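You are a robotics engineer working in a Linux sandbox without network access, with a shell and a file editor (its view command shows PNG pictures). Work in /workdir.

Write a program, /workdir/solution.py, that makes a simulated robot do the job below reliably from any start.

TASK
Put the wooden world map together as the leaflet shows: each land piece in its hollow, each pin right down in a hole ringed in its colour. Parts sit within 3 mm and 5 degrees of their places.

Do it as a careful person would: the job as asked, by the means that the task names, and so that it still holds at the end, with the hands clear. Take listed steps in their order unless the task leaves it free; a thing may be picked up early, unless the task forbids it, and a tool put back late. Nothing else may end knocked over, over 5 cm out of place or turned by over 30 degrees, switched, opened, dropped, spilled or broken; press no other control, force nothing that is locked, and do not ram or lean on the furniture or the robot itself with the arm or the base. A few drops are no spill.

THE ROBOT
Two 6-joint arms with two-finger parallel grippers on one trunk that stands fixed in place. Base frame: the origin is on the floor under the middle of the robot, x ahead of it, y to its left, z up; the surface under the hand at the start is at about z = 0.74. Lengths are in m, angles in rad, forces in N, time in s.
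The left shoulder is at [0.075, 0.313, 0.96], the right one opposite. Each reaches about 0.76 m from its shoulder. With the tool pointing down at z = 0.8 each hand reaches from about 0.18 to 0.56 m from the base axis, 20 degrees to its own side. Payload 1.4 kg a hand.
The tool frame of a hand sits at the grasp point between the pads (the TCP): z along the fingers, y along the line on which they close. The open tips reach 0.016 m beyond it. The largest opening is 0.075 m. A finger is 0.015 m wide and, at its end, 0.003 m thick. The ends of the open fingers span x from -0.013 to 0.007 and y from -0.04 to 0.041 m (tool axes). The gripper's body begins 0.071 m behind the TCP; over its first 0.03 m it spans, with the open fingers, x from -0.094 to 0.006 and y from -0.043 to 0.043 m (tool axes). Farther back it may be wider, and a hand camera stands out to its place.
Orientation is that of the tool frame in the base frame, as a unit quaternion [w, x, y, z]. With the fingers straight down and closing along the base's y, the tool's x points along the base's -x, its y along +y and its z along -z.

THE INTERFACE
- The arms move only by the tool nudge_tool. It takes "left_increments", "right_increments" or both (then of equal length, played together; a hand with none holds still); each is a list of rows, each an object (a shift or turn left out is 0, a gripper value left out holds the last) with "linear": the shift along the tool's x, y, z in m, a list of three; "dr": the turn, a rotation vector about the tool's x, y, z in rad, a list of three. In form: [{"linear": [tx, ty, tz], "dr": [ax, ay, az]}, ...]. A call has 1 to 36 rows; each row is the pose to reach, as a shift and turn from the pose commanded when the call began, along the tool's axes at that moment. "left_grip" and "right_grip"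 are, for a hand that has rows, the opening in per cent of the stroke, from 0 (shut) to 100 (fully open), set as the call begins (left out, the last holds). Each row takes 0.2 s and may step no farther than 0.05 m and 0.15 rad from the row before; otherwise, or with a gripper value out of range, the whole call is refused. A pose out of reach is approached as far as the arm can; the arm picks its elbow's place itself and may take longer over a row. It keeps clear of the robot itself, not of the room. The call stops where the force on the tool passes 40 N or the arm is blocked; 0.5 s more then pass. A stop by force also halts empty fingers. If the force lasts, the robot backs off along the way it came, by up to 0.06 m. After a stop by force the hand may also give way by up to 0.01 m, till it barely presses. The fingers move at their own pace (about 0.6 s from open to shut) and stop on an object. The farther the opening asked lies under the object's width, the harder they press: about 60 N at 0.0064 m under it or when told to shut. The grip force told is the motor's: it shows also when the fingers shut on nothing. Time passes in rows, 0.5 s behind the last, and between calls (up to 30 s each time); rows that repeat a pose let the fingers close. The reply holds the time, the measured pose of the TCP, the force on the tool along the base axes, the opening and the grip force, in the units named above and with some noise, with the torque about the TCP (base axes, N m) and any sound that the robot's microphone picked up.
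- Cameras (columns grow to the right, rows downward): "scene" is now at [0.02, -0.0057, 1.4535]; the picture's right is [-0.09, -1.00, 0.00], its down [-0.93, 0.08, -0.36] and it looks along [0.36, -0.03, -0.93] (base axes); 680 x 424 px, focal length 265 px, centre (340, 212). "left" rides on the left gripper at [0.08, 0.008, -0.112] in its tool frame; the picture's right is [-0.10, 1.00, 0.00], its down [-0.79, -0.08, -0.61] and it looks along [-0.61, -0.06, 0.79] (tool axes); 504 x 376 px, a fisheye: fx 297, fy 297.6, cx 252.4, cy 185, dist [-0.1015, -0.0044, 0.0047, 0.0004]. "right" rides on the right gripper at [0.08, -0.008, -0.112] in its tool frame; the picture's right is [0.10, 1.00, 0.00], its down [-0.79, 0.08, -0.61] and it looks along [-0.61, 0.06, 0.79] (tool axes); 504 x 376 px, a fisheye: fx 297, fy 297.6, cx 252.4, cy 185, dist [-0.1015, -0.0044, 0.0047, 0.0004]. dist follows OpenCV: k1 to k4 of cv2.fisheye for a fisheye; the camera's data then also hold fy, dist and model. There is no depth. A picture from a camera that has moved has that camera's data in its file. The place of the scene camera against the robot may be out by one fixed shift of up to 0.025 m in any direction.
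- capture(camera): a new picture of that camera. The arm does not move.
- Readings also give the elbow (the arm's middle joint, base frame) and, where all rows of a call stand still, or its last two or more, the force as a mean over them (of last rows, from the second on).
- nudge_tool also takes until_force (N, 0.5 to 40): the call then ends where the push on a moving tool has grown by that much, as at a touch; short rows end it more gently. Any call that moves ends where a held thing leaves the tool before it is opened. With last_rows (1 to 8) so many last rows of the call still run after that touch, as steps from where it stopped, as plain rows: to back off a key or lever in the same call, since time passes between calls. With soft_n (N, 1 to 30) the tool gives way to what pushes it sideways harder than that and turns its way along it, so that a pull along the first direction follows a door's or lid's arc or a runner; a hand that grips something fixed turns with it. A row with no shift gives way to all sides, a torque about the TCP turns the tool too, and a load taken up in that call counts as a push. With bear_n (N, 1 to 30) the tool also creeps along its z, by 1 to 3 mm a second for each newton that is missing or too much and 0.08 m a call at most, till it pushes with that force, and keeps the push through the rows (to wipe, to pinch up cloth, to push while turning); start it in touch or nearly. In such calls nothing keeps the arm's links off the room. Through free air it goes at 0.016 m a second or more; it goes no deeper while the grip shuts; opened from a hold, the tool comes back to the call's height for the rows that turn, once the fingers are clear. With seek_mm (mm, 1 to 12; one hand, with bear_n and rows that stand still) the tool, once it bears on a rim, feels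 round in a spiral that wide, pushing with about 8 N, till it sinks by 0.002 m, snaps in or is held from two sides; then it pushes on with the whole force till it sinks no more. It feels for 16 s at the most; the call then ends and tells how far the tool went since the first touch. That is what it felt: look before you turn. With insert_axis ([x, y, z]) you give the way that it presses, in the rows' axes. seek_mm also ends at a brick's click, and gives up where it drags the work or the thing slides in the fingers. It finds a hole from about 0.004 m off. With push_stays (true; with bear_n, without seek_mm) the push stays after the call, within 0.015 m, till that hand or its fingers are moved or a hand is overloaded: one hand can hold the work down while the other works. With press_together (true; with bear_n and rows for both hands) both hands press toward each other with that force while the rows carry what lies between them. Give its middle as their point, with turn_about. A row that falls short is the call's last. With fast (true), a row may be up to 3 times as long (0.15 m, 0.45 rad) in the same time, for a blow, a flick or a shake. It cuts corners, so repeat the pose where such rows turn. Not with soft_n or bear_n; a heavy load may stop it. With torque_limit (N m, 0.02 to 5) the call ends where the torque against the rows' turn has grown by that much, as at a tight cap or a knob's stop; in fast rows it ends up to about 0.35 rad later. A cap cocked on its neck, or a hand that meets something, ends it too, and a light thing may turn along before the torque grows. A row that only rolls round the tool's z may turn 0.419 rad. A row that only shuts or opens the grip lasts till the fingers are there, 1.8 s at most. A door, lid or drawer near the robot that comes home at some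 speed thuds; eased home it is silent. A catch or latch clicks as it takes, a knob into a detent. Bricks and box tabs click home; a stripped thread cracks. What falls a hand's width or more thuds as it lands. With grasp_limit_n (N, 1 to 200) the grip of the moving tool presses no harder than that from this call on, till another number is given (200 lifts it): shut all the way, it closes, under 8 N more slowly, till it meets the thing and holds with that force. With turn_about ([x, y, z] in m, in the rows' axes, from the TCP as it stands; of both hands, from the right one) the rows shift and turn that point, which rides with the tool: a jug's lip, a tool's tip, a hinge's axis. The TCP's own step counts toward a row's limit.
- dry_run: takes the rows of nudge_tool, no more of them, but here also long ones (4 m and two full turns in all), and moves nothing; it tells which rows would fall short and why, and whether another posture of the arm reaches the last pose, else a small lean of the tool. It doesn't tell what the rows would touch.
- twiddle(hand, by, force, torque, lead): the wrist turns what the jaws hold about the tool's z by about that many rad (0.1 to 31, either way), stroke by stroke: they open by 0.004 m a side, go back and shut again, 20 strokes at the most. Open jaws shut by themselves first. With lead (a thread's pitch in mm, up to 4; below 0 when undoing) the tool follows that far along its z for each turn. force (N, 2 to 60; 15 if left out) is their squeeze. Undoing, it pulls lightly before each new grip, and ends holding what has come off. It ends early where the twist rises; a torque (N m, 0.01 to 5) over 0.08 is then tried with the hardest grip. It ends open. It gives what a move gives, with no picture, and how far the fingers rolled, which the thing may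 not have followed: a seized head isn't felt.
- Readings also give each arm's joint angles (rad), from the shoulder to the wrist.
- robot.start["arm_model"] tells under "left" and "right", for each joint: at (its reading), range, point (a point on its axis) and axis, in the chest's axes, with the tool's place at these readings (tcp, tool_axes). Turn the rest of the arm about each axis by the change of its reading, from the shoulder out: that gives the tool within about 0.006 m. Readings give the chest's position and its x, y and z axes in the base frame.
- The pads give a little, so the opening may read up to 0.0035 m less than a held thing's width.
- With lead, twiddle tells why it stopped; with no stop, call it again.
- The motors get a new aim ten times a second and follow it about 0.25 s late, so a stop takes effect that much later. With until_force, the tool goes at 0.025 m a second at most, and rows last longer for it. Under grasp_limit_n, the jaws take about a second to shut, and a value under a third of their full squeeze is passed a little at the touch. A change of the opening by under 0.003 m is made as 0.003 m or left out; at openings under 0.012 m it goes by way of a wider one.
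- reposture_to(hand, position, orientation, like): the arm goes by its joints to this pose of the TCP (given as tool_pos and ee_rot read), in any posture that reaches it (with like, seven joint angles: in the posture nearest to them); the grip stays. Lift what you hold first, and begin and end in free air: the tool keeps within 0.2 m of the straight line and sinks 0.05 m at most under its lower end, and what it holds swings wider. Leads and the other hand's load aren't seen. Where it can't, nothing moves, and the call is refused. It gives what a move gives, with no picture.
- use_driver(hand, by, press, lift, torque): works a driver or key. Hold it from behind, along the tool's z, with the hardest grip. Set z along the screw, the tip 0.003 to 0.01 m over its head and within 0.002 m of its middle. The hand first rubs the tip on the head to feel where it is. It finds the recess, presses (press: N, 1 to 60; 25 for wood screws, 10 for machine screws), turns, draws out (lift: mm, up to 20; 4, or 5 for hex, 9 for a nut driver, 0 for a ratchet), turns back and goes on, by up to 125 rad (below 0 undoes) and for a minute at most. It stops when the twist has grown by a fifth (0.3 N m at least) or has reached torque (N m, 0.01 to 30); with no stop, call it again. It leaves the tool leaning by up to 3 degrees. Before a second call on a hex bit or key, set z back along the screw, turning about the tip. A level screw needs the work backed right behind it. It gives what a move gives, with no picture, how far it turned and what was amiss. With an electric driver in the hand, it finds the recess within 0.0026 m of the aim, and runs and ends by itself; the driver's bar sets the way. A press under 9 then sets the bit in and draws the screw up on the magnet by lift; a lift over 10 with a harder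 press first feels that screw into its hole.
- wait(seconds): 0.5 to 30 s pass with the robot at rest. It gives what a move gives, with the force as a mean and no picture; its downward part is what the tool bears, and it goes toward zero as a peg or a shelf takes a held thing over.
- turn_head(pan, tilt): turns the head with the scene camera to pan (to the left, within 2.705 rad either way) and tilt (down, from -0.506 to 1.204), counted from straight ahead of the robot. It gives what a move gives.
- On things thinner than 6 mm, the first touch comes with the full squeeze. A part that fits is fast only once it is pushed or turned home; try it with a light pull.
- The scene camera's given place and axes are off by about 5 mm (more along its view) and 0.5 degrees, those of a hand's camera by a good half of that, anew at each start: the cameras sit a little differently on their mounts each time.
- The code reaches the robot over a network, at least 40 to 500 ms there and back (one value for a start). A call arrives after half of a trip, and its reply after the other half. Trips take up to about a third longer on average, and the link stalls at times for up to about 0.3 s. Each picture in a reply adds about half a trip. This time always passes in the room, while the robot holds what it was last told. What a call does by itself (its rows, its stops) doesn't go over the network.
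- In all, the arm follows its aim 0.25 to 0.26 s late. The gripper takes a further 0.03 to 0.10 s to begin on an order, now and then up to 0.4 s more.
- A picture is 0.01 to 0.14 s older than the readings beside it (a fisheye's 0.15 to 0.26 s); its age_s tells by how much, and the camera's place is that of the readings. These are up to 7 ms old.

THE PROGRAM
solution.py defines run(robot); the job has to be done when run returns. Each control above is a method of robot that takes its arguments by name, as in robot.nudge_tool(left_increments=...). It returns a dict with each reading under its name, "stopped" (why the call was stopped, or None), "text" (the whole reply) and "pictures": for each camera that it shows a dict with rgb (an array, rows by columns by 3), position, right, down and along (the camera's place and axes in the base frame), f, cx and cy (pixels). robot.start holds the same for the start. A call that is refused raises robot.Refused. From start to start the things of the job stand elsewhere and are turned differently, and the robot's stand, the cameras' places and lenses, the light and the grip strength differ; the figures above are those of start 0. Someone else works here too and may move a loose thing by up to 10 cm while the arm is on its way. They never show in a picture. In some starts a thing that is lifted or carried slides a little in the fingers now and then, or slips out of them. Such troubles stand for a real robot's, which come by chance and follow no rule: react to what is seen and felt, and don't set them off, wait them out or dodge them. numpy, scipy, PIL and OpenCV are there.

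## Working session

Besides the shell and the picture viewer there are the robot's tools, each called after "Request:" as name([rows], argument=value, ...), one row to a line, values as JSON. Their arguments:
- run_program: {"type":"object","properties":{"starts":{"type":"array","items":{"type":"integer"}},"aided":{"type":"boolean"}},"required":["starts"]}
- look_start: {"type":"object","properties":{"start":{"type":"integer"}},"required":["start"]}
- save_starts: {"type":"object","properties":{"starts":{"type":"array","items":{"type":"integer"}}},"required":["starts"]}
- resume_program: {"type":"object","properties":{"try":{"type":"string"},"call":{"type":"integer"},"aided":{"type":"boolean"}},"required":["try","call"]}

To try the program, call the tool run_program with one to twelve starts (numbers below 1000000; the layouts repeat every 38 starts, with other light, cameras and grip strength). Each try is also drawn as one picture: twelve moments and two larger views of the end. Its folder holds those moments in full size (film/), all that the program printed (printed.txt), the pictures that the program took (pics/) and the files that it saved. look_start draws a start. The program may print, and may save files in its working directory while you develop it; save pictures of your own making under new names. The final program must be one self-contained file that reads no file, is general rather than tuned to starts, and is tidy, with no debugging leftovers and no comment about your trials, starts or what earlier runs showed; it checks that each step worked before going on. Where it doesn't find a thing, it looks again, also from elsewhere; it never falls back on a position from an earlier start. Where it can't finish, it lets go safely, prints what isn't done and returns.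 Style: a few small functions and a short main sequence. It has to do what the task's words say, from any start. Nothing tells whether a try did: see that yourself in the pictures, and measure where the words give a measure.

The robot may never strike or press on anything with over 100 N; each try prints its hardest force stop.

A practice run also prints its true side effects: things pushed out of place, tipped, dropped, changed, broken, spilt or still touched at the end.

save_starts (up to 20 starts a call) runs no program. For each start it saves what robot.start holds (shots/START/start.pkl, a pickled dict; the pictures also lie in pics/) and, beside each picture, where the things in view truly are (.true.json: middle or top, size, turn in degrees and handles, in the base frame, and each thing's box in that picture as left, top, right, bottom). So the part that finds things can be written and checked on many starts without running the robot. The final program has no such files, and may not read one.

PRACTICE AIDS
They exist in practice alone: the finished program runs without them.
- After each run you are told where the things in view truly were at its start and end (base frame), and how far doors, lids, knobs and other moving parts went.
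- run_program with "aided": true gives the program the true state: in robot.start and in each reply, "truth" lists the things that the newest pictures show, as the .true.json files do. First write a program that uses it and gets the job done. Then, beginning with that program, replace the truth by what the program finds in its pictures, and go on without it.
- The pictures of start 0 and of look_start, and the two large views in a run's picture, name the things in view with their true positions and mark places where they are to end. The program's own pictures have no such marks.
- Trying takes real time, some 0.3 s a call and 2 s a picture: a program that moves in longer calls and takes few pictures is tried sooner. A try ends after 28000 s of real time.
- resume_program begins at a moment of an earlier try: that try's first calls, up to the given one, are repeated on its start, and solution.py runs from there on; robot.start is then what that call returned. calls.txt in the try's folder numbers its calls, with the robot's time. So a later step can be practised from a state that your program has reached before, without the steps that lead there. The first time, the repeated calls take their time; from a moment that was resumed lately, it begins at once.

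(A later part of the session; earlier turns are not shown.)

Request:
run_program(starts=[729,730,731,739,742,744,746,748,749,756,723,735], aided=false)

```text
start 729: the program ran to its end; ended at 1388 s after 593 calls; force stops 0; side effects: none; picture: runs/054_start729/film.png
truly, at the start (base frame, m): map board middle [0.374, -0.057, 0.749], turned -94.0 degrees; north america piece middle [0.311, 0.27, 0.756], turned -92.0 degrees; south america piece middle [0.435, 0.315, 0.747], turned -82.0 degrees; greenland piece middle [0.46, 0.23, 0.747], turned -18.0 degrees; africa piece middle [0.44, -0.436, 0.756], turned 77.0 degrees; europe piece middle [0.306, -0.572, 0.747], turned 14.0 degrees; asia piece middle [0.259, -0.423, 0.756], turned -101.0 degrees; australia piece middle [0.564, -0.355, 0.747], turned 0.0 degrees; blue map pin middle [0.566, 0.309, 0.761], turned -103.0 degrees; green map pin middle [0.558, 0.274, 0.761], turned -103.0 degrees; red map pin middle [0.55, 0.239, 0.761], turned -103.0 degrees; yellow map pin middle [0.542, 0.204, 0.761], turned -103.0 degrees; blue map pin middle [0.601, 0.301, 0.761], turned -103.0 degrees; green map pin middle [0.593, 0.266, 0.761], turned -103.0 degrees; red map pin middle [0.585, 0.231, 0.761], turned -103.0 degrees; yellow map pin middle [0.627, 0.199, 0.746], turned -94.0 degrees
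truly, at the end (base frame, m): map board middle [0.374, -0.057, 0.749], turned -94.0 degrees; north america piece middle [0.424, 0.078, 0.77], turned -94.0 degrees; south america piece middle [0.329, 0.022, 0.761], turned -94.0 degrees; greenland piece middle [0.462, -0.003, 0.761], turned -93.0 degrees; africa piece middle [0.354, -0.069, 0.77], turned -94.0 degrees; europe piece middle [0.431, -0.084, 0.761], turned -94.0 degrees; asia piece middle [0.406, -0.179, 0.77], turned -94.0 degrees; australia piece middle [0.307, -0.203, 0.761], turned -94.0 degrees; blue map pin middle [0.308, -0.203, 0.771], turned -164.0 degrees; green map pin middle [0.391, -0.181, 0.771], turned -154.0 degrees; red map pin middle [0.431, -0.098, 0.771], turned -134.0 degrees; yellow map pin middle [0.388, -0.142, 0.771], turned -144.0 degrees; blue map pin middle [0.417, 0.048, 0.771], turned -135.0 degrees; green map pin middle [0.342, 0.021, 0.771], turned -144.0 degrees; red map pin middle [0.421, 0.08, 0.771], turned -24.0 degrees; yellow map pin middle [0.329, -0.078, 0.771], turned 19.0 degrees
The map is complete.

start 730: the program ran to its end; ended at 1386 s after 586 calls; force stops 0; side effects: none; picture: runs/054_start730/film.png
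truly, at the start (base frame, m): map board middle [0.38, -0.101, 0.749], turned -83.0 degrees; north america piece middle [0.227, 0.218, 0.756], turned -71.0 degrees; south america piece middle [0.355, 0.431, 0.747], turned 122.0 degrees; greenland piece middle [0.364, 0.212, 0.747], turned 115.0 degrees; africa piece middle [0.435, -0.41, 0.756], turned 77.0 degrees; europe piece middle [0.482, -0.523, 0.747], turned -88.0 degrees; asia piece middle [0.298, -0.5, 0.756], turned -81.0 degrees; australia piece middle [0.577, -0.445, 0.747], turned 12.0 degrees; blue map pin middle [0.358, 0.287, 0.746], turned 3.0 degrees; green map pin middle [0.54, 0.242, 0.761], turned -85.0 degrees; red map pin middle [0.543, 0.206, 0.761], turned -85.0 degrees; yellow map pin middle [0.545, 0.17, 0.761], turned -85.0 degrees; blue map pin middle [0.572, 0.281, 0.761], turned -85.0 degrees; green map pin middle [0.575, 0.245, 0.761], turned -85.0 degrees; red map pin middle [0.578, 0.209, 0.761], turned -85.0 degrees; yellow map pin middle [0.581, 0.173, 0.761], turned -85.0 degrees
truly, at the end (base frame, m): map board middle [0.38, -0.101, 0.749], turned -83.0 degrees; north america piece middle [0.401, 0.041, 0.77], turned -83.0 degrees; south america piece middle [0.32, -0.033, 0.761], turned -83.0 degrees; greenland piece middle [0.455, -0.031, 0.761], turned -83.0 degrees; africa piece middle [0.363, -0.116, 0.77], turned -82.0 degrees; europe piece middle [0.441, -0.116, 0.761], turned -82.0 degrees; asia piece middle [0.436, -0.214, 0.77], turned -82.0 degrees; australia piece middle [0.344, -0.258, 0.761], turned -82.0 degrees; blue map pin middle [0.4, 0.01, 0.771], turned 79.0 degrees; green map pin middle [0.332, -0.031, 0.771], turned -43.0 degrees; red map pin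 middle [0.398, 0.042, 0.771], turned -29.0 degrees; yellow map pin middle [0.339, -0.13, 0.771], turned -123.0 degrees; blue map pin middle [0.345, -0.258, 0.771], turned -144.0 degrees
The map is complete.

start 731: the program ran to its end; ended at 2925 s after 1124 calls; force stops 0; side effects: none; picture: runs/054_start731/film.png
truly, at the start (base frame, m): map board middle [0.362, -0.128, 0.749], turned -93.0 degrees; north america piece middle [0.244, 0.256, 0.756], turned -93.0 degrees; south america piece middle [0.333, 0.38, 0.747], turned -101.0 degrees; greenland piece middle [0.405, 0.214, 0.747], turned 130.0 degrees; africa piece middle [0.364, -0.435, 0.756], turned -76.0 degrees; europe piece middle [0.546, -0.539, 0.747], turned -155.0 degrees; asia piece middle [0.229, -0.484, 0.756], turned -92.0 degrees; australia piece middle [0.533, -0.451, 0.747], turned -116.0 degrees; blue map pin middle [0.518, 0.252, 0.761], turned -82.0 degrees; green map pin middle [0.523, 0.216, 0.761], turned -82.0 degrees; red map pin middle [0.528, 0.181, 0.761], turned -82.0 degrees; yellow map pin middle [0.509, 0.148, 0.746], turned 6.0 degrees; blue map pin middle [0.554, 0.257, 0.761], turned -82.0 degrees; green map pin middle [0.559, 0.221, 0.761], turned -82.0 degrees; red map pin middle [0.564, 0.186, 0.761], turned -82.0 degrees; yellow map pin middle [0.569, 0.15, 0.761], turned -82.0 degrees
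truly, at the end (base frame, m): map board middle [0.362, -0.128, 0.749], turned -93.0 degrees; north america piece middle [0.409, 0.009, 0.77], turned -93.0 degrees; south america piece middle [0.316, -0.05, 0.761], turned -93.0 degrees; greenland piece middle [0.448, -0.072, 0.761], turned -93.0 degrees; africa piece middle [0.343, -0.139, 0.77], turned -93.0 degrees; europe piece middle [0.42, -0.154, 0.761], turned -93.0 degrees; asia piece middle [0.398, -0.25, 0.77], turned -93.0 degrees; australia piece middle [0.299, -0.275, 0.761], turned -91.0 degrees; blue map pin middle [0.403, -0.02, 0.771], turned -146.0 degrees; green map pin middle [0.329, -0.051, 0.771], turned -124.0 degrees; red map pin middle [0.406, 0.011, 0.771], turned -113.0 degrees; yellow map pin middle [0.317, -0.149, 0.771], turned 97.0 degrees; blue map pin middle [0.298, -0.279, 0.778], turned -137.0 degrees; green map pin middle [0.383, -0.252, 0.771], turned -133.0 degrees; yellow map pin middle [0.379, -0.213, 0.771], turned -112.0 degrees
Not done: the blue pin of Australia

start 739: the program ran to its end; ended at 1510 s after 628 calls; force stops 0; side effects: none; picture: runs/054_start739/film.png
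truly, at the start (base frame, m): map board middle [0.325, -0.067, 0.749], turned -89.0 degrees; north america piece middle [0.23, 0.274, 0.756], turned -91.0 degrees; south america piece middle [0.405, 0.411, 0.747], turned -38.0 degrees; greenland piece middle [0.336, 0.238, 0.747], turned -49.0 degrees; africa piece middle [0.351, -0.38, 0.756], turned -85.0 degrees; europe piece middle [0.294, -0.529, 0.747], turned -134.0 degrees; asia piece middle [0.187, -0.447, 0.756], turned -97.0 degrees; australia piece middle [0.51, -0.387, 0.747], turned -80.0 degrees; blue map pin middle [0.409, 0.301, 0.746], turned -38.0 degrees; green map pin middle [0.487, 0.277, 0.761], turned -96.0 degrees; red map pin middle [0.484, 0.241, 0.761], turned -96.0 degrees; yellow map pin middle [0.437, 0.202, 0.746], turned 96.0 degrees; blue map pin middle [0.527, 0.309, 0.761], turned -96.0 degrees; green map pin middle [0.523, 0.273, 0.761], turned -96.0 degrees; red map pin middle [0.519, 0.238, 0.761], turned -96.0 degrees; yellow map pin middle [0.516, 0.202, 0.761], turned -96.0 degrees
truly, at the end (base frame, m): map board middle [0.325, -0.067, 0.749], turned -89.0 degrees; north america piece middle [0.362, 0.073, 0.77], turned -89.0 degrees; south america piece middle [0.273, 0.008, 0.761], turned -89.0 degrees; greenland piece middle [0.407, -0.005, 0.761], turned -89.0 degrees; africa piece middle [0.306, -0.08, 0.77], turned -89.0 degrees; europe piece middle [0.383, -0.088, 0.761], turned -88.0 degrees; asia piece middle [0.369, -0.185, 0.77], turned -89.0 degrees; australia piece middle [0.273, -0.218, 0.761], turned -88.0 degrees; blue map pin middle [0.358, 0.043, 0.771], turned -43.0 degrees; yellow map pin middle [0.281, -0.091, 0.771], turned 175.0 degrees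; blue map pin middle [0.274, -0.219, 0.771], turned -168.0 degrees; green map pin middle [0.285, 0.009, 0.771], turned -149.0 degrees; red map pin middle [0.359, 0.075, 0.771], turned -129.0 degrees; yellow map pin middle [0.347, -0.15, 0.771], turned -139.0 degrees
The map is complete.

start 742: the program ran to its end; ended at 1484 s after 702 calls; force stops 0; side effects: none; picture: runs/054_start742/film.png
truly, at the start (base frame, m): map board middle [0.396, 0.017, 0.749], turned -91.0 degrees; north america piece middle [0.223, 0.339, 0.756], turned -86.0 degrees; south america piece middle [0.34, 0.5, 0.747], turned -22.0 degrees; greenland piece middle [0.327, 0.336, 0.747], turned -83.0 degrees; africa piece middle [0.502, -0.275, 0.756], turned -78.0 degrees; europe piece middle [0.526, -0.447, 0.747], turned 111.0 degrees; asia piece middle [0.294, -0.371, 0.756], turned -89.0 degrees; australia piece middle [0.643, -0.367, 0.747], turned -100.0 degrees; blue map pin middle [0.564, 0.346, 0.761], turned -84.0 degrees; yellow map pin middle [0.429, 0.311, 0.746], turned -148.0 degrees; blue map pin middle [0.6, 0.349, 0.761], turned -84.0 degrees; yellow map pin middle [0.412, 0.375, 0.746], turned -18.0 degrees
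truly, at the end (base frame, m): map board middle [0.397, 0.017, 0.749], turned -91.0 degrees; north america piece middle [0.439, 0.154, 0.77], turned -91.0 degrees; south america piece middle [0.348, 0.093, 0.761], turned -91.0 degrees; greenland piece middle [0.481, 0.076, 0.761], turned -91.0 degrees; africa piece middle [0.378, 0.004, 0.77], turned -91.0 degrees; europe piece middle [0.455, -0.006, 0.761], turned -91.0 degrees; asia piece middle [0.435, -0.104, 0.77], turned -91.0 degrees; australia piece middle [0.338, -0.132, 0.761], turned -91.0 degrees; blue map pin middle [0.434, 0.125, 0.771], turned 149.0 degrees; green map pin middle [0.361, 0.093, 0.771], turned -41.0 degrees; red map pin middle [0.436, 0.156, 0.771], turned -11.0 degrees; yellow map pin middle [0.353, -0.007, 0.771], turned 141.0 degrees; blue map pin middle [0.339, -0.133, 0.771], turned -150.0 degrees; green map pin middle [0.42, -0.107, 0.771], turned -141.0 degrees; red map pin middle [0.456, -0.02, 0.771], turned -121.0 degrees; yellow map pin middle [0.415, -0.068, 0.771], turned 156.0 degrees
The map is complete.

start 744: the program ran to its end; ended at 1441 s after 731 calls; force stops 0; side effects: none; picture: runs/054_start744/film.png
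truly, at the start (base frame, m): map board middle [0.311, -0.039, 0.749], turned -92.0 degrees; north america piece middle [0.226, 0.319, 0.756], turned -99.0 degrees; south america piece middle [0.293, 0.461, 0.747], turned 78.0 degrees; greenland piece middle [0.362, 0.283, 0.747], turned 159.0 degrees; africa piece middle [0.375, -0.361, 0.756], turned -81.0 degrees; europe piece middle [0.494, -0.54, 0.747], turned 105.0 degrees; asia piece middle [0.23, -0.451, 0.756], turned -88.0 degrees; australia piece middle [0.581, -0.34, 0.747], turned -102.0 degrees; blue map pin middle [0.465, 0.347, 0.761], turned -100.0 degrees; green map pin middle [0.459, 0.312, 0.761], turned -100.0 degrees; red map pin middle [0.453, 0.276, 0.761], turned -100.0 degrees; yellow map pin middle [0.407, 0.261, 0.746], turned -32.0 degrees; blue map pin middle [0.5, 0.341, 0.761], turned -100.0 degrees; green map pin middle [0.495, 0.306, 0.761], turned -100.0 degrees; red map pin middle [0.489, 0.27, 0.761], turned -100.0 degrees; yellow map pin middle [0.483, 0.235, 0.761], turned -100.0 degrees
truly, at the end (base frame, m): map board middle [0.312, -0.039, 0.749], turned -92.0 degrees; north america piece middle [0.356, 0.097, 0.77], turned -92.0 degrees; south america piece middle [0.264, 0.037, 0.761], turned -92.0 degrees; greenland piece middle [0.396, 0.018, 0.761], turned -92.0 degrees; africa piece middle [0.293, -0.052, 0.77], turned -92.0 degrees; europe piece middle [0.369, -0.063, 0.761], turned -92.0 degrees; asia piece middle [0.347, -0.16, 0.77], turned -92.0 degrees; australia piece middle [0.25, -0.188, 0.761], turned -92.0 degrees; blue map pin middle [0.251, -0.188, 0.771], turned -179.0 degrees; green map pin middle [0.276, 0.037, 0.771], turned -154.0 degrees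; red map pin middle [0.353, 0.099, 0.771], turned -131.0 degrees; yellow map pin middle [0.267, -0.062, 0.771], turned -128.0 degrees; blue map pin middle [0.35, 0.068, 0.771], turned -147.0 degrees; green map pin middle [0.332, -0.163, 0.771], turned -152.0 degrees; yellow map pin middle [0.328, -0.124, 0.771], turned 108.0 degrees
The map is complete.

start 746: the program ran to its end; ended at 1527 s after 671 calls; force stops 1, the hardest at 40 N; side effects: none; picture: runs/054_start746/film.png
truly, at the start (base frame, m): map board middle [0.428, 0.043, 0.749], turned -85.0 degrees; north america piece middle [0.298, 0.351, 0.756], turned -70.0 degrees; south america piece middle [0.557, 0.54, 0.747], turned -115.0 degrees; greenland piece middle [0.445, 0.32, 0.747], turned -152.0 degrees; africa piece middle [0.553, -0.269, 0.756], turned -78.0 degrees; europe piece middle [0.529, -0.376, 0.747], turned -179.0 degrees; asia piece middle [0.369, -0.366, 0.756], turned -97.0 degrees; australia piece middle [0.635, -0.059, 0.747], turned -30.0 degrees; blue map pin middle [0.443, 0.377, 0.746], turned 174.0 degrees; green map pin middle [0.561, 0.354, 0.761], turned -88.0 degrees; red map pin middle [0.562, 0.318, 0.761], turned -88.0 degrees; yellow map pin middle [0.564, 0.282, 0.761], turned -88.0 degrees; blue map pin middle [0.596, 0.391, 0.761], turned -88.0 degrees; green map pin middle [0.597, 0.355, 0.761], turned -88.0 degrees; red map pin middle [0.598, 0.319, 0.761], turned -88.0 degrees; yellow map pin middle [0.599, 0.283, 0.761], turned -88.0 degrees
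truly, at the end (base frame, m): map board middle [0.428, 0.043, 0.749], turned -85.0 degrees; north america piece middle [0.457, 0.184, 0.77], turned -86.0 degrees; south america piece middle [0.372, 0.114, 0.761], turned -85.0 degrees; greenland piece middle [0.506, 0.11, 0.761], turned -85.0 degrees; africa piece middle [0.411, 0.029, 0.77], turned -85.0 degrees; europe piece middle [0.488, 0.025, 0.761], turned -85.0 degrees; asia piece middle [0.478, -0.073, 0.77], turned -85.0 degrees; australia piece middle [0.384, -0.112, 0.761], turned -85.0 degrees; blue map pin middle [0.385, -0.112, 0.771], turned -41.0 degrees; green map pin middle [0.385, 0.115, 0.771], turned 145.0 degrees; red map pin middle [0.453, 0.185, 0.771], turned -15.0 degrees; yellow map pin middle [0.387, 0.016, 0.771], turned -35.0 degrees; blue map pin middle [0.454, 0.154, 0.771], turned -125.0 degrees; green map pin middle [0.463, -0.077, 0.771], turned -135.0 degrees; red map pin middle [0.49, 0.011, 0.771], turned -124.0 degrees; yellow map pin middle [0.454, -0.039, 0.771], turned -125.0 degrees
The map is complete.

start 748: the program ran to its end; ended at 1418 s after 615 calls; force stops 0; side effects: none; picture: runs/054_start748/film.png
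truly, at the start (base frame, m): map board middle [0.312, -0.169, 0.749], turned -89.0 degrees; north america piece middle [0.204, 0.166, 0.756], turned -83.0 degrees; south america piece middle [0.225, 0.302, 0.747], turned 68.0 degrees; greenland piece middle [0.429, 0.116, 0.747], turned -82.0 degrees; africa piece middle [0.389, -0.469, 0.756], turned -90.0 degrees; europe piece middle [0.403, -0.616, 0.747], turned -35.0 degrees; asia piece middle [0.221, -0.523, 0.756], turned -96.0 degrees; australia piece middle [0.511, -0.443, 0.747], turned 175.0 degrees; blue map pin middle [0.393, 0.183, 0.746], turned 57.0 degrees; green map pin middle [0.5, 0.206, 0.761], turned -75.0 degrees; red map pin middle [0.51, 0.171, 0.761], turned -75.0 degrees; yellow map pin middle [0.519, 0.136, 0.761], turned -75.0 degrees; blue map pin middle [0.526, 0.25, 0.761], turned -75.0 degrees; green map pin middle [0.535, 0.215, 0.761], turned -75.0 degrees; red map pin middle [0.545, 0.18, 0.761], turned -75.0 degrees; yellow map pin middle [0.554, 0.146, 0.761], turned -75.0 degrees
truly, at the end (base frame, m): map board middle [0.312, -0.169, 0.749], turned -89.0 degrees; north america piece middle [0.35, -0.029, 0.77], turned -89.0 degrees; south america piece middle [0.261, -0.094, 0.761], turned -89.0 degrees; greenland piece middle [0.394, -0.108, 0.761], turned -88.0 degrees; africa piece middle [0.293, -0.182, 0.77], turned -89.0 degrees; europe piece middle [0.371, -0.191, 0.761], turned -90.0 degrees; asia piece middle [0.354, -0.287, 0.77], turned -89.0 degrees; australia piece middle [0.258, -0.321, 0.761], turned -89.0 degrees; blue map pin middle [0.345, -0.059, 0.771], turned -27.0 degrees; green map pin middle [0.274, -0.094, 0.771], turned -159.0 degrees;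 red map pin middle [0.347, -0.028, 0.771], turned -150.0 degrees; yellow map pin middle [0.268, -0.193, 0.771], turned -119.0 degrees; blue map pin middle [0.259, -0.321, 0.771], turned -153.0 degrees; green map pin middle [0.34, -0.291, 0.771], turned -120.0 degrees; red map pin middle [0.372, -0.205, 0.771], turned -119.0 degrees; yellow map pin middle [0.334, -0.252, 0.771], turned -119.0 degrees
The map is complete.

start 749: the program ran to its end; ended at 1911 s after 819 calls; force stops 0; side effects: none; picture: runs/054_start749/film.png
truly, at the start (base frame, m): map board middle [0.363, -0.16, 0.749], turned -84.0 degrees; north america piece middle [0.239, 0.196, 0.756], turned -81.0 degrees; south america piece middle [0.267, 0.332, 0.747], turned 103.0 degrees; greenland piece middle [0.378, 0.19, 0.747], turned -77.0 degrees; africa piece middle [0.437, -0.468, 0.756], turned -114.0 degrees; europe piece middle [0.517, -0.667, 0.747], turned 43.0 degrees; asia piece middle [0.29, -0.522, 0.756], turned -90.0 degrees; australia piece middle [0.55, -0.43, 0.747], turned -72.0 degrees; blue map pin middle [0.462, 0.252, 0.761], turned -85.0 degrees; green map pin middle [0.465, 0.216, 0.761], turned -85.0 degrees; red map pin middle [0.468, 0.18, 0.761], turned -85.0 degrees; yellow map pin middle [0.525, 0.059, 0.746], turned -42.0 degrees; blue map pin middle [0.498, 0.255, 0.761], turned -85.0 degrees; green map pin middle [0.501, 0.219, 0.761], turned -85.0 degrees; red map pin middle [0.504, 0.183, 0.761], turned -85.0 degrees; yellow map pin middle [0.614, 0.183, 0.746], turned 173.0 degrees
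truly, at the end (base frame, m): map board middle [0.362, -0.16, 0.749], turned -84.0 degrees; north america piece middle [0.388, -0.018, 0.77], turned -84.0 degrees; south america piece middle [0.304, -0.09, 0.761], turned -85.0 degrees; greenland piece middle [0.44, -0.092, 0.761], turned -84.0 degrees; africa piece middle [0.345, -0.174, 0.77], turned -84.0 degrees; europe piece middle [0.423, -0.177, 0.761], turned -84.0 degrees; asia piece middle [0.415, -0.275, 0.77], turned -84.0 degrees; australia piece middle [0.321, -0.316, 0.761], turned -84.0 degrees; green map pin middle [0.316, -0.089, 0.771], turned -175.0 degrees; red map pin middle [0.384, -0.017, 0.771], turned -115.0 degrees; yellow map pin middle [0.391, -0.242, 0.771], turned 4.0 degrees; blue map pin middle [0.322, -0.316, 0.771], turned -94.0 degrees; green map pin middle [0.401, -0.28, 0.771], turned -135.0 degrees; red map pin middle [0.426, -0.191, 0.771], turned -125.0 degrees; yellow map pin middle [0.321, -0.187, 0.771], turned 2.0 degrees
The map is complete.

start 756: the program ran to its end; ended at 1592 s after 708 calls; force stops 0; side effects: none; picture: runs/054_start756/film.png
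truly, at the start (base frame, m): map board middle [0.44, -0.128, 0.749], turned -91.0 degrees; north america piece middle [0.356, 0.211, 0.756], turned -88.0 degrees; south america piece middle [0.484, 0.325, 0.747], turned -3.0 degrees; greenland piece middle [0.49, 0.222, 0.747], turned 103.0 degrees; africa piece middle [0.422, -0.429, 0.756], turned -84.0 degrees; europe piece middle [0.39, -0.592, 0.747], turned 177.0 degrees; asia piece middle [0.274, -0.516, 0.756], turned -93.0 degrees; australia piece middle [0.486, -0.547, 0.747], turned -167.0 degrees; blue map pin middle [0.593, 0.246, 0.761], turned -96.0 degrees; green map pin middle [0.589, 0.21, 0.761], turned -96.0 degrees; red map pin middle [0.585, 0.174, 0.761], turned -96.0 degrees; blue map pin middle [0.629, 0.242, 0.761], turned -96.0 degrees; green map pin middle [0.625, 0.206, 0.761], turned -96.0 degrees; red map pin middle [0.621, 0.17, 0.761], turned -96.0 degrees; yellow map pin middle [0.691, 0.173, 0.746], turned -89.0 degrees
truly, at the end (base frame, m): map board middle [0.44, -0.128, 0.749], turned -91.0 degrees; north america piece middle [0.482, 0.01, 0.77], turned -91.0 degrees; south america piece middle [0.392, -0.051, 0.761], turned -91.0 degrees; greenland piece middle [0.524, -0.07, 0.761], turned -91.0 degrees; africa piece middle [0.421, -0.14, 0.77], turned -91.0 degrees; europe piece middle [0.497, -0.151, 0.761], turned -91.0 degrees; asia piece middle [0.478, -0.247, 0.77], turned -91.0 degrees; australia piece middle [0.38, -0.278, 0.761], turned -91.0 degrees; blue map pin middle [0.381, -0.278, 0.771], turned -151.0 degrees; green map pin middle [0.463, -0.25, 0.771], turned -141.0 degrees; red map pin middle [0.498, -0.166, 0.771], turned -131.0 degrees; yellow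 map pin middle [0.458, -0.211, 0.771], turned -132.0 degrees; blue map pin middle [0.476, -0.02, 0.771], turned -85.0 degrees; green map pin middle [0.404, -0.051, 0.771], turned -131.0 degrees; red map pin middle [0.478, 0.011, 0.771], turned -132.0 degrees; yellow map pin middle [0.395, -0.15, 0.771], turned -34.0 degrees
The map is complete.

start 723: the program ran to its end; ended at 1364 s after 536 calls; force stops 0; side effects: none; picture: runs/054_start723/film.png
truly, at the start (base frame, m): map board middle [0.382, -0.115, 0.749], turned -96.0 degrees; north america piece middle [0.375, 0.226, 0.756], turned -100.0 degrees; south america piece middle [0.498, 0.358, 0.747], turned -55.0 degrees; greenland piece middle [0.47, 0.168, 0.747], turned 129.0 degrees; africa piece middle [0.419, -0.442, 0.756], turned -77.0 degrees; europe piece middle [0.488, -0.606, 0.747], turned 161.0 degrees; asia piece middle [0.252, -0.447, 0.756], turned -88.0 degrees; australia piece middle [0.533, -0.443, 0.747], turned 180.0 degrees; blue map pin middle [0.556, 0.234, 0.761], turned -62.0 degrees; green map pin middle [0.573, 0.202, 0.761], turned -62.0 degrees; red map pin middle [0.59, 0.17, 0.761], turned -62.0 degrees; yellow map pin middle [0.607, 0.139, 0.761], turned -62.0 degrees; blue map pin middle [0.587, 0.251, 0.761], turned -62.0 degrees; green map pin middle [0.604, 0.219, 0.761], turned -62.0 degrees; red map pin middle [0.621, 0.187, 0.761], turned -62.0 degrees; yellow map pin middle [0.639, 0.156, 0.761], turned -62.0 degrees
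truly, at the end (base frame, m): map board middle [0.382, -0.115, 0.749], turned -96.0 degrees; north america piece middle [0.436, 0.018, 0.77], turned -96.0 degrees; south america piece middle [0.341, -0.035, 0.761], turned -96.0 degrees; greenland piece middle [0.471, -0.065, 0.761], turned -96.0 degrees; africa piece middle [0.363, -0.126, 0.77], turned -96.0 degrees; europe piece middle [0.438, -0.144, 0.761], turned -96.0 degrees; asia piece middle [0.411, -0.239, 0.77], turned -96.0 degrees; australia piece middle [0.311, -0.259, 0.761], turned -96.0 degrees; blue map pin middle [0.428, -0.011, 0.771], turned 44.0 degrees; green map pin middle [0.353, -0.037, 0.771], turned 4.0 degrees; red map pin middle [0.433, 0.02, 0.771], turned -85.0 degrees; yellow map pin middle [0.336, -0.134, 0.771], turned -107.0 degrees; blue map pin middle [0.312, -0.26, 0.771], turned -126.0 degrees; green map pin middle [0.396, -0.24, 0.771], turned -116.0 degrees; red map pin middle [0.438, -0.159, 0.771], turned -96.0 degrees; yellow map pin middle [0.394, -0.201, 0.771], turned -107.0 degrees
The map is complete.

start 735: the program ran to its end; ended at 1300 s after 586 calls; force stops 0; side effects: none; picture: runs/054_start735/film.png
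truly, at the start (base frame, m): map board middle [0.379, -0.119, 0.749], turned -89.0 degrees; north america piece middle [0.247, 0.201, 0.756], turned -78.0 degrees; south america piece middle [0.429, 0.387, 0.747], turned 17.0 degrees; greenland piece middle [0.383, 0.198, 0.747], turned 93.0 degrees; africa piece middle [0.44, -0.448, 0.756], turned -86.0 degrees; europe piece middle [0.486, -0.566, 0.747], turned 65.0 degrees; asia piece middle [0.283, -0.477, 0.756], turned -78.0 degrees; australia piece middle [0.59, -0.33, 0.747], turned 66.0 degrees; blue map pin middle [0.459, 0.293, 0.761], turned -83.0 degrees; green map pin middle [0.463, 0.257, 0.761], turned -83.0 degrees; red map pin middle [0.468, 0.221, 0.761], turned -83.0 degrees; yellow map pin middle [0.472, 0.186, 0.761], turned -83.0 degrees; blue map pin middle [0.495, 0.297, 0.761], turned -83.0 degrees; green map pin middle [0.499, 0.262, 0.761], turned -83.0 degrees; red map pin middle [0.503, 0.226, 0.761], turned -83.0 degrees; yellow map pin middle [0.508, 0.19, 0.761], turned -83.0 degrees
truly, at the end (base frame, m): map board middle [0.379, -0.119, 0.749], turned -89.0 degrees; north america piece middle [0.414, 0.021, 0.77], turned -89.0 degrees; south america piece middle [0.327, -0.044, 0.761], turned -88.0 degrees; greenland piece middle [0.461, -0.057, 0.761], turned -89.0 degrees; africa piece middle [0.361, -0.131, 0.77], turned -89.0 degrees; europe piece middle [0.437, -0.14, 0.761], turned -89.0 degrees; asia piece middle [0.423, -0.237, 0.77], turned -88.0 degrees; australia piece middle [0.326, -0.271, 0.761], turned -89.0 degrees; blue map pin middle [0.41, -0.01, 0.771], turned 162.0 degrees; green map pin middle [0.339, -0.044, 0.771], turned -159.0 degrees; red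 map pin middle [0.411, 0.022, 0.771], turned -162.0 degrees; yellow map pin middle [0.336, -0.143, 0.771], turned -128.0 degrees; blue map pin middle [0.327, -0.272, 0.771], turned -139.0 degrees; green map pin middle [0.408, -0.24, 0.771], turned -138.0 degrees; yellow map pin middle [0.401, -0.202, 0.771], turned -129.0 degrees
The map is complete.
```

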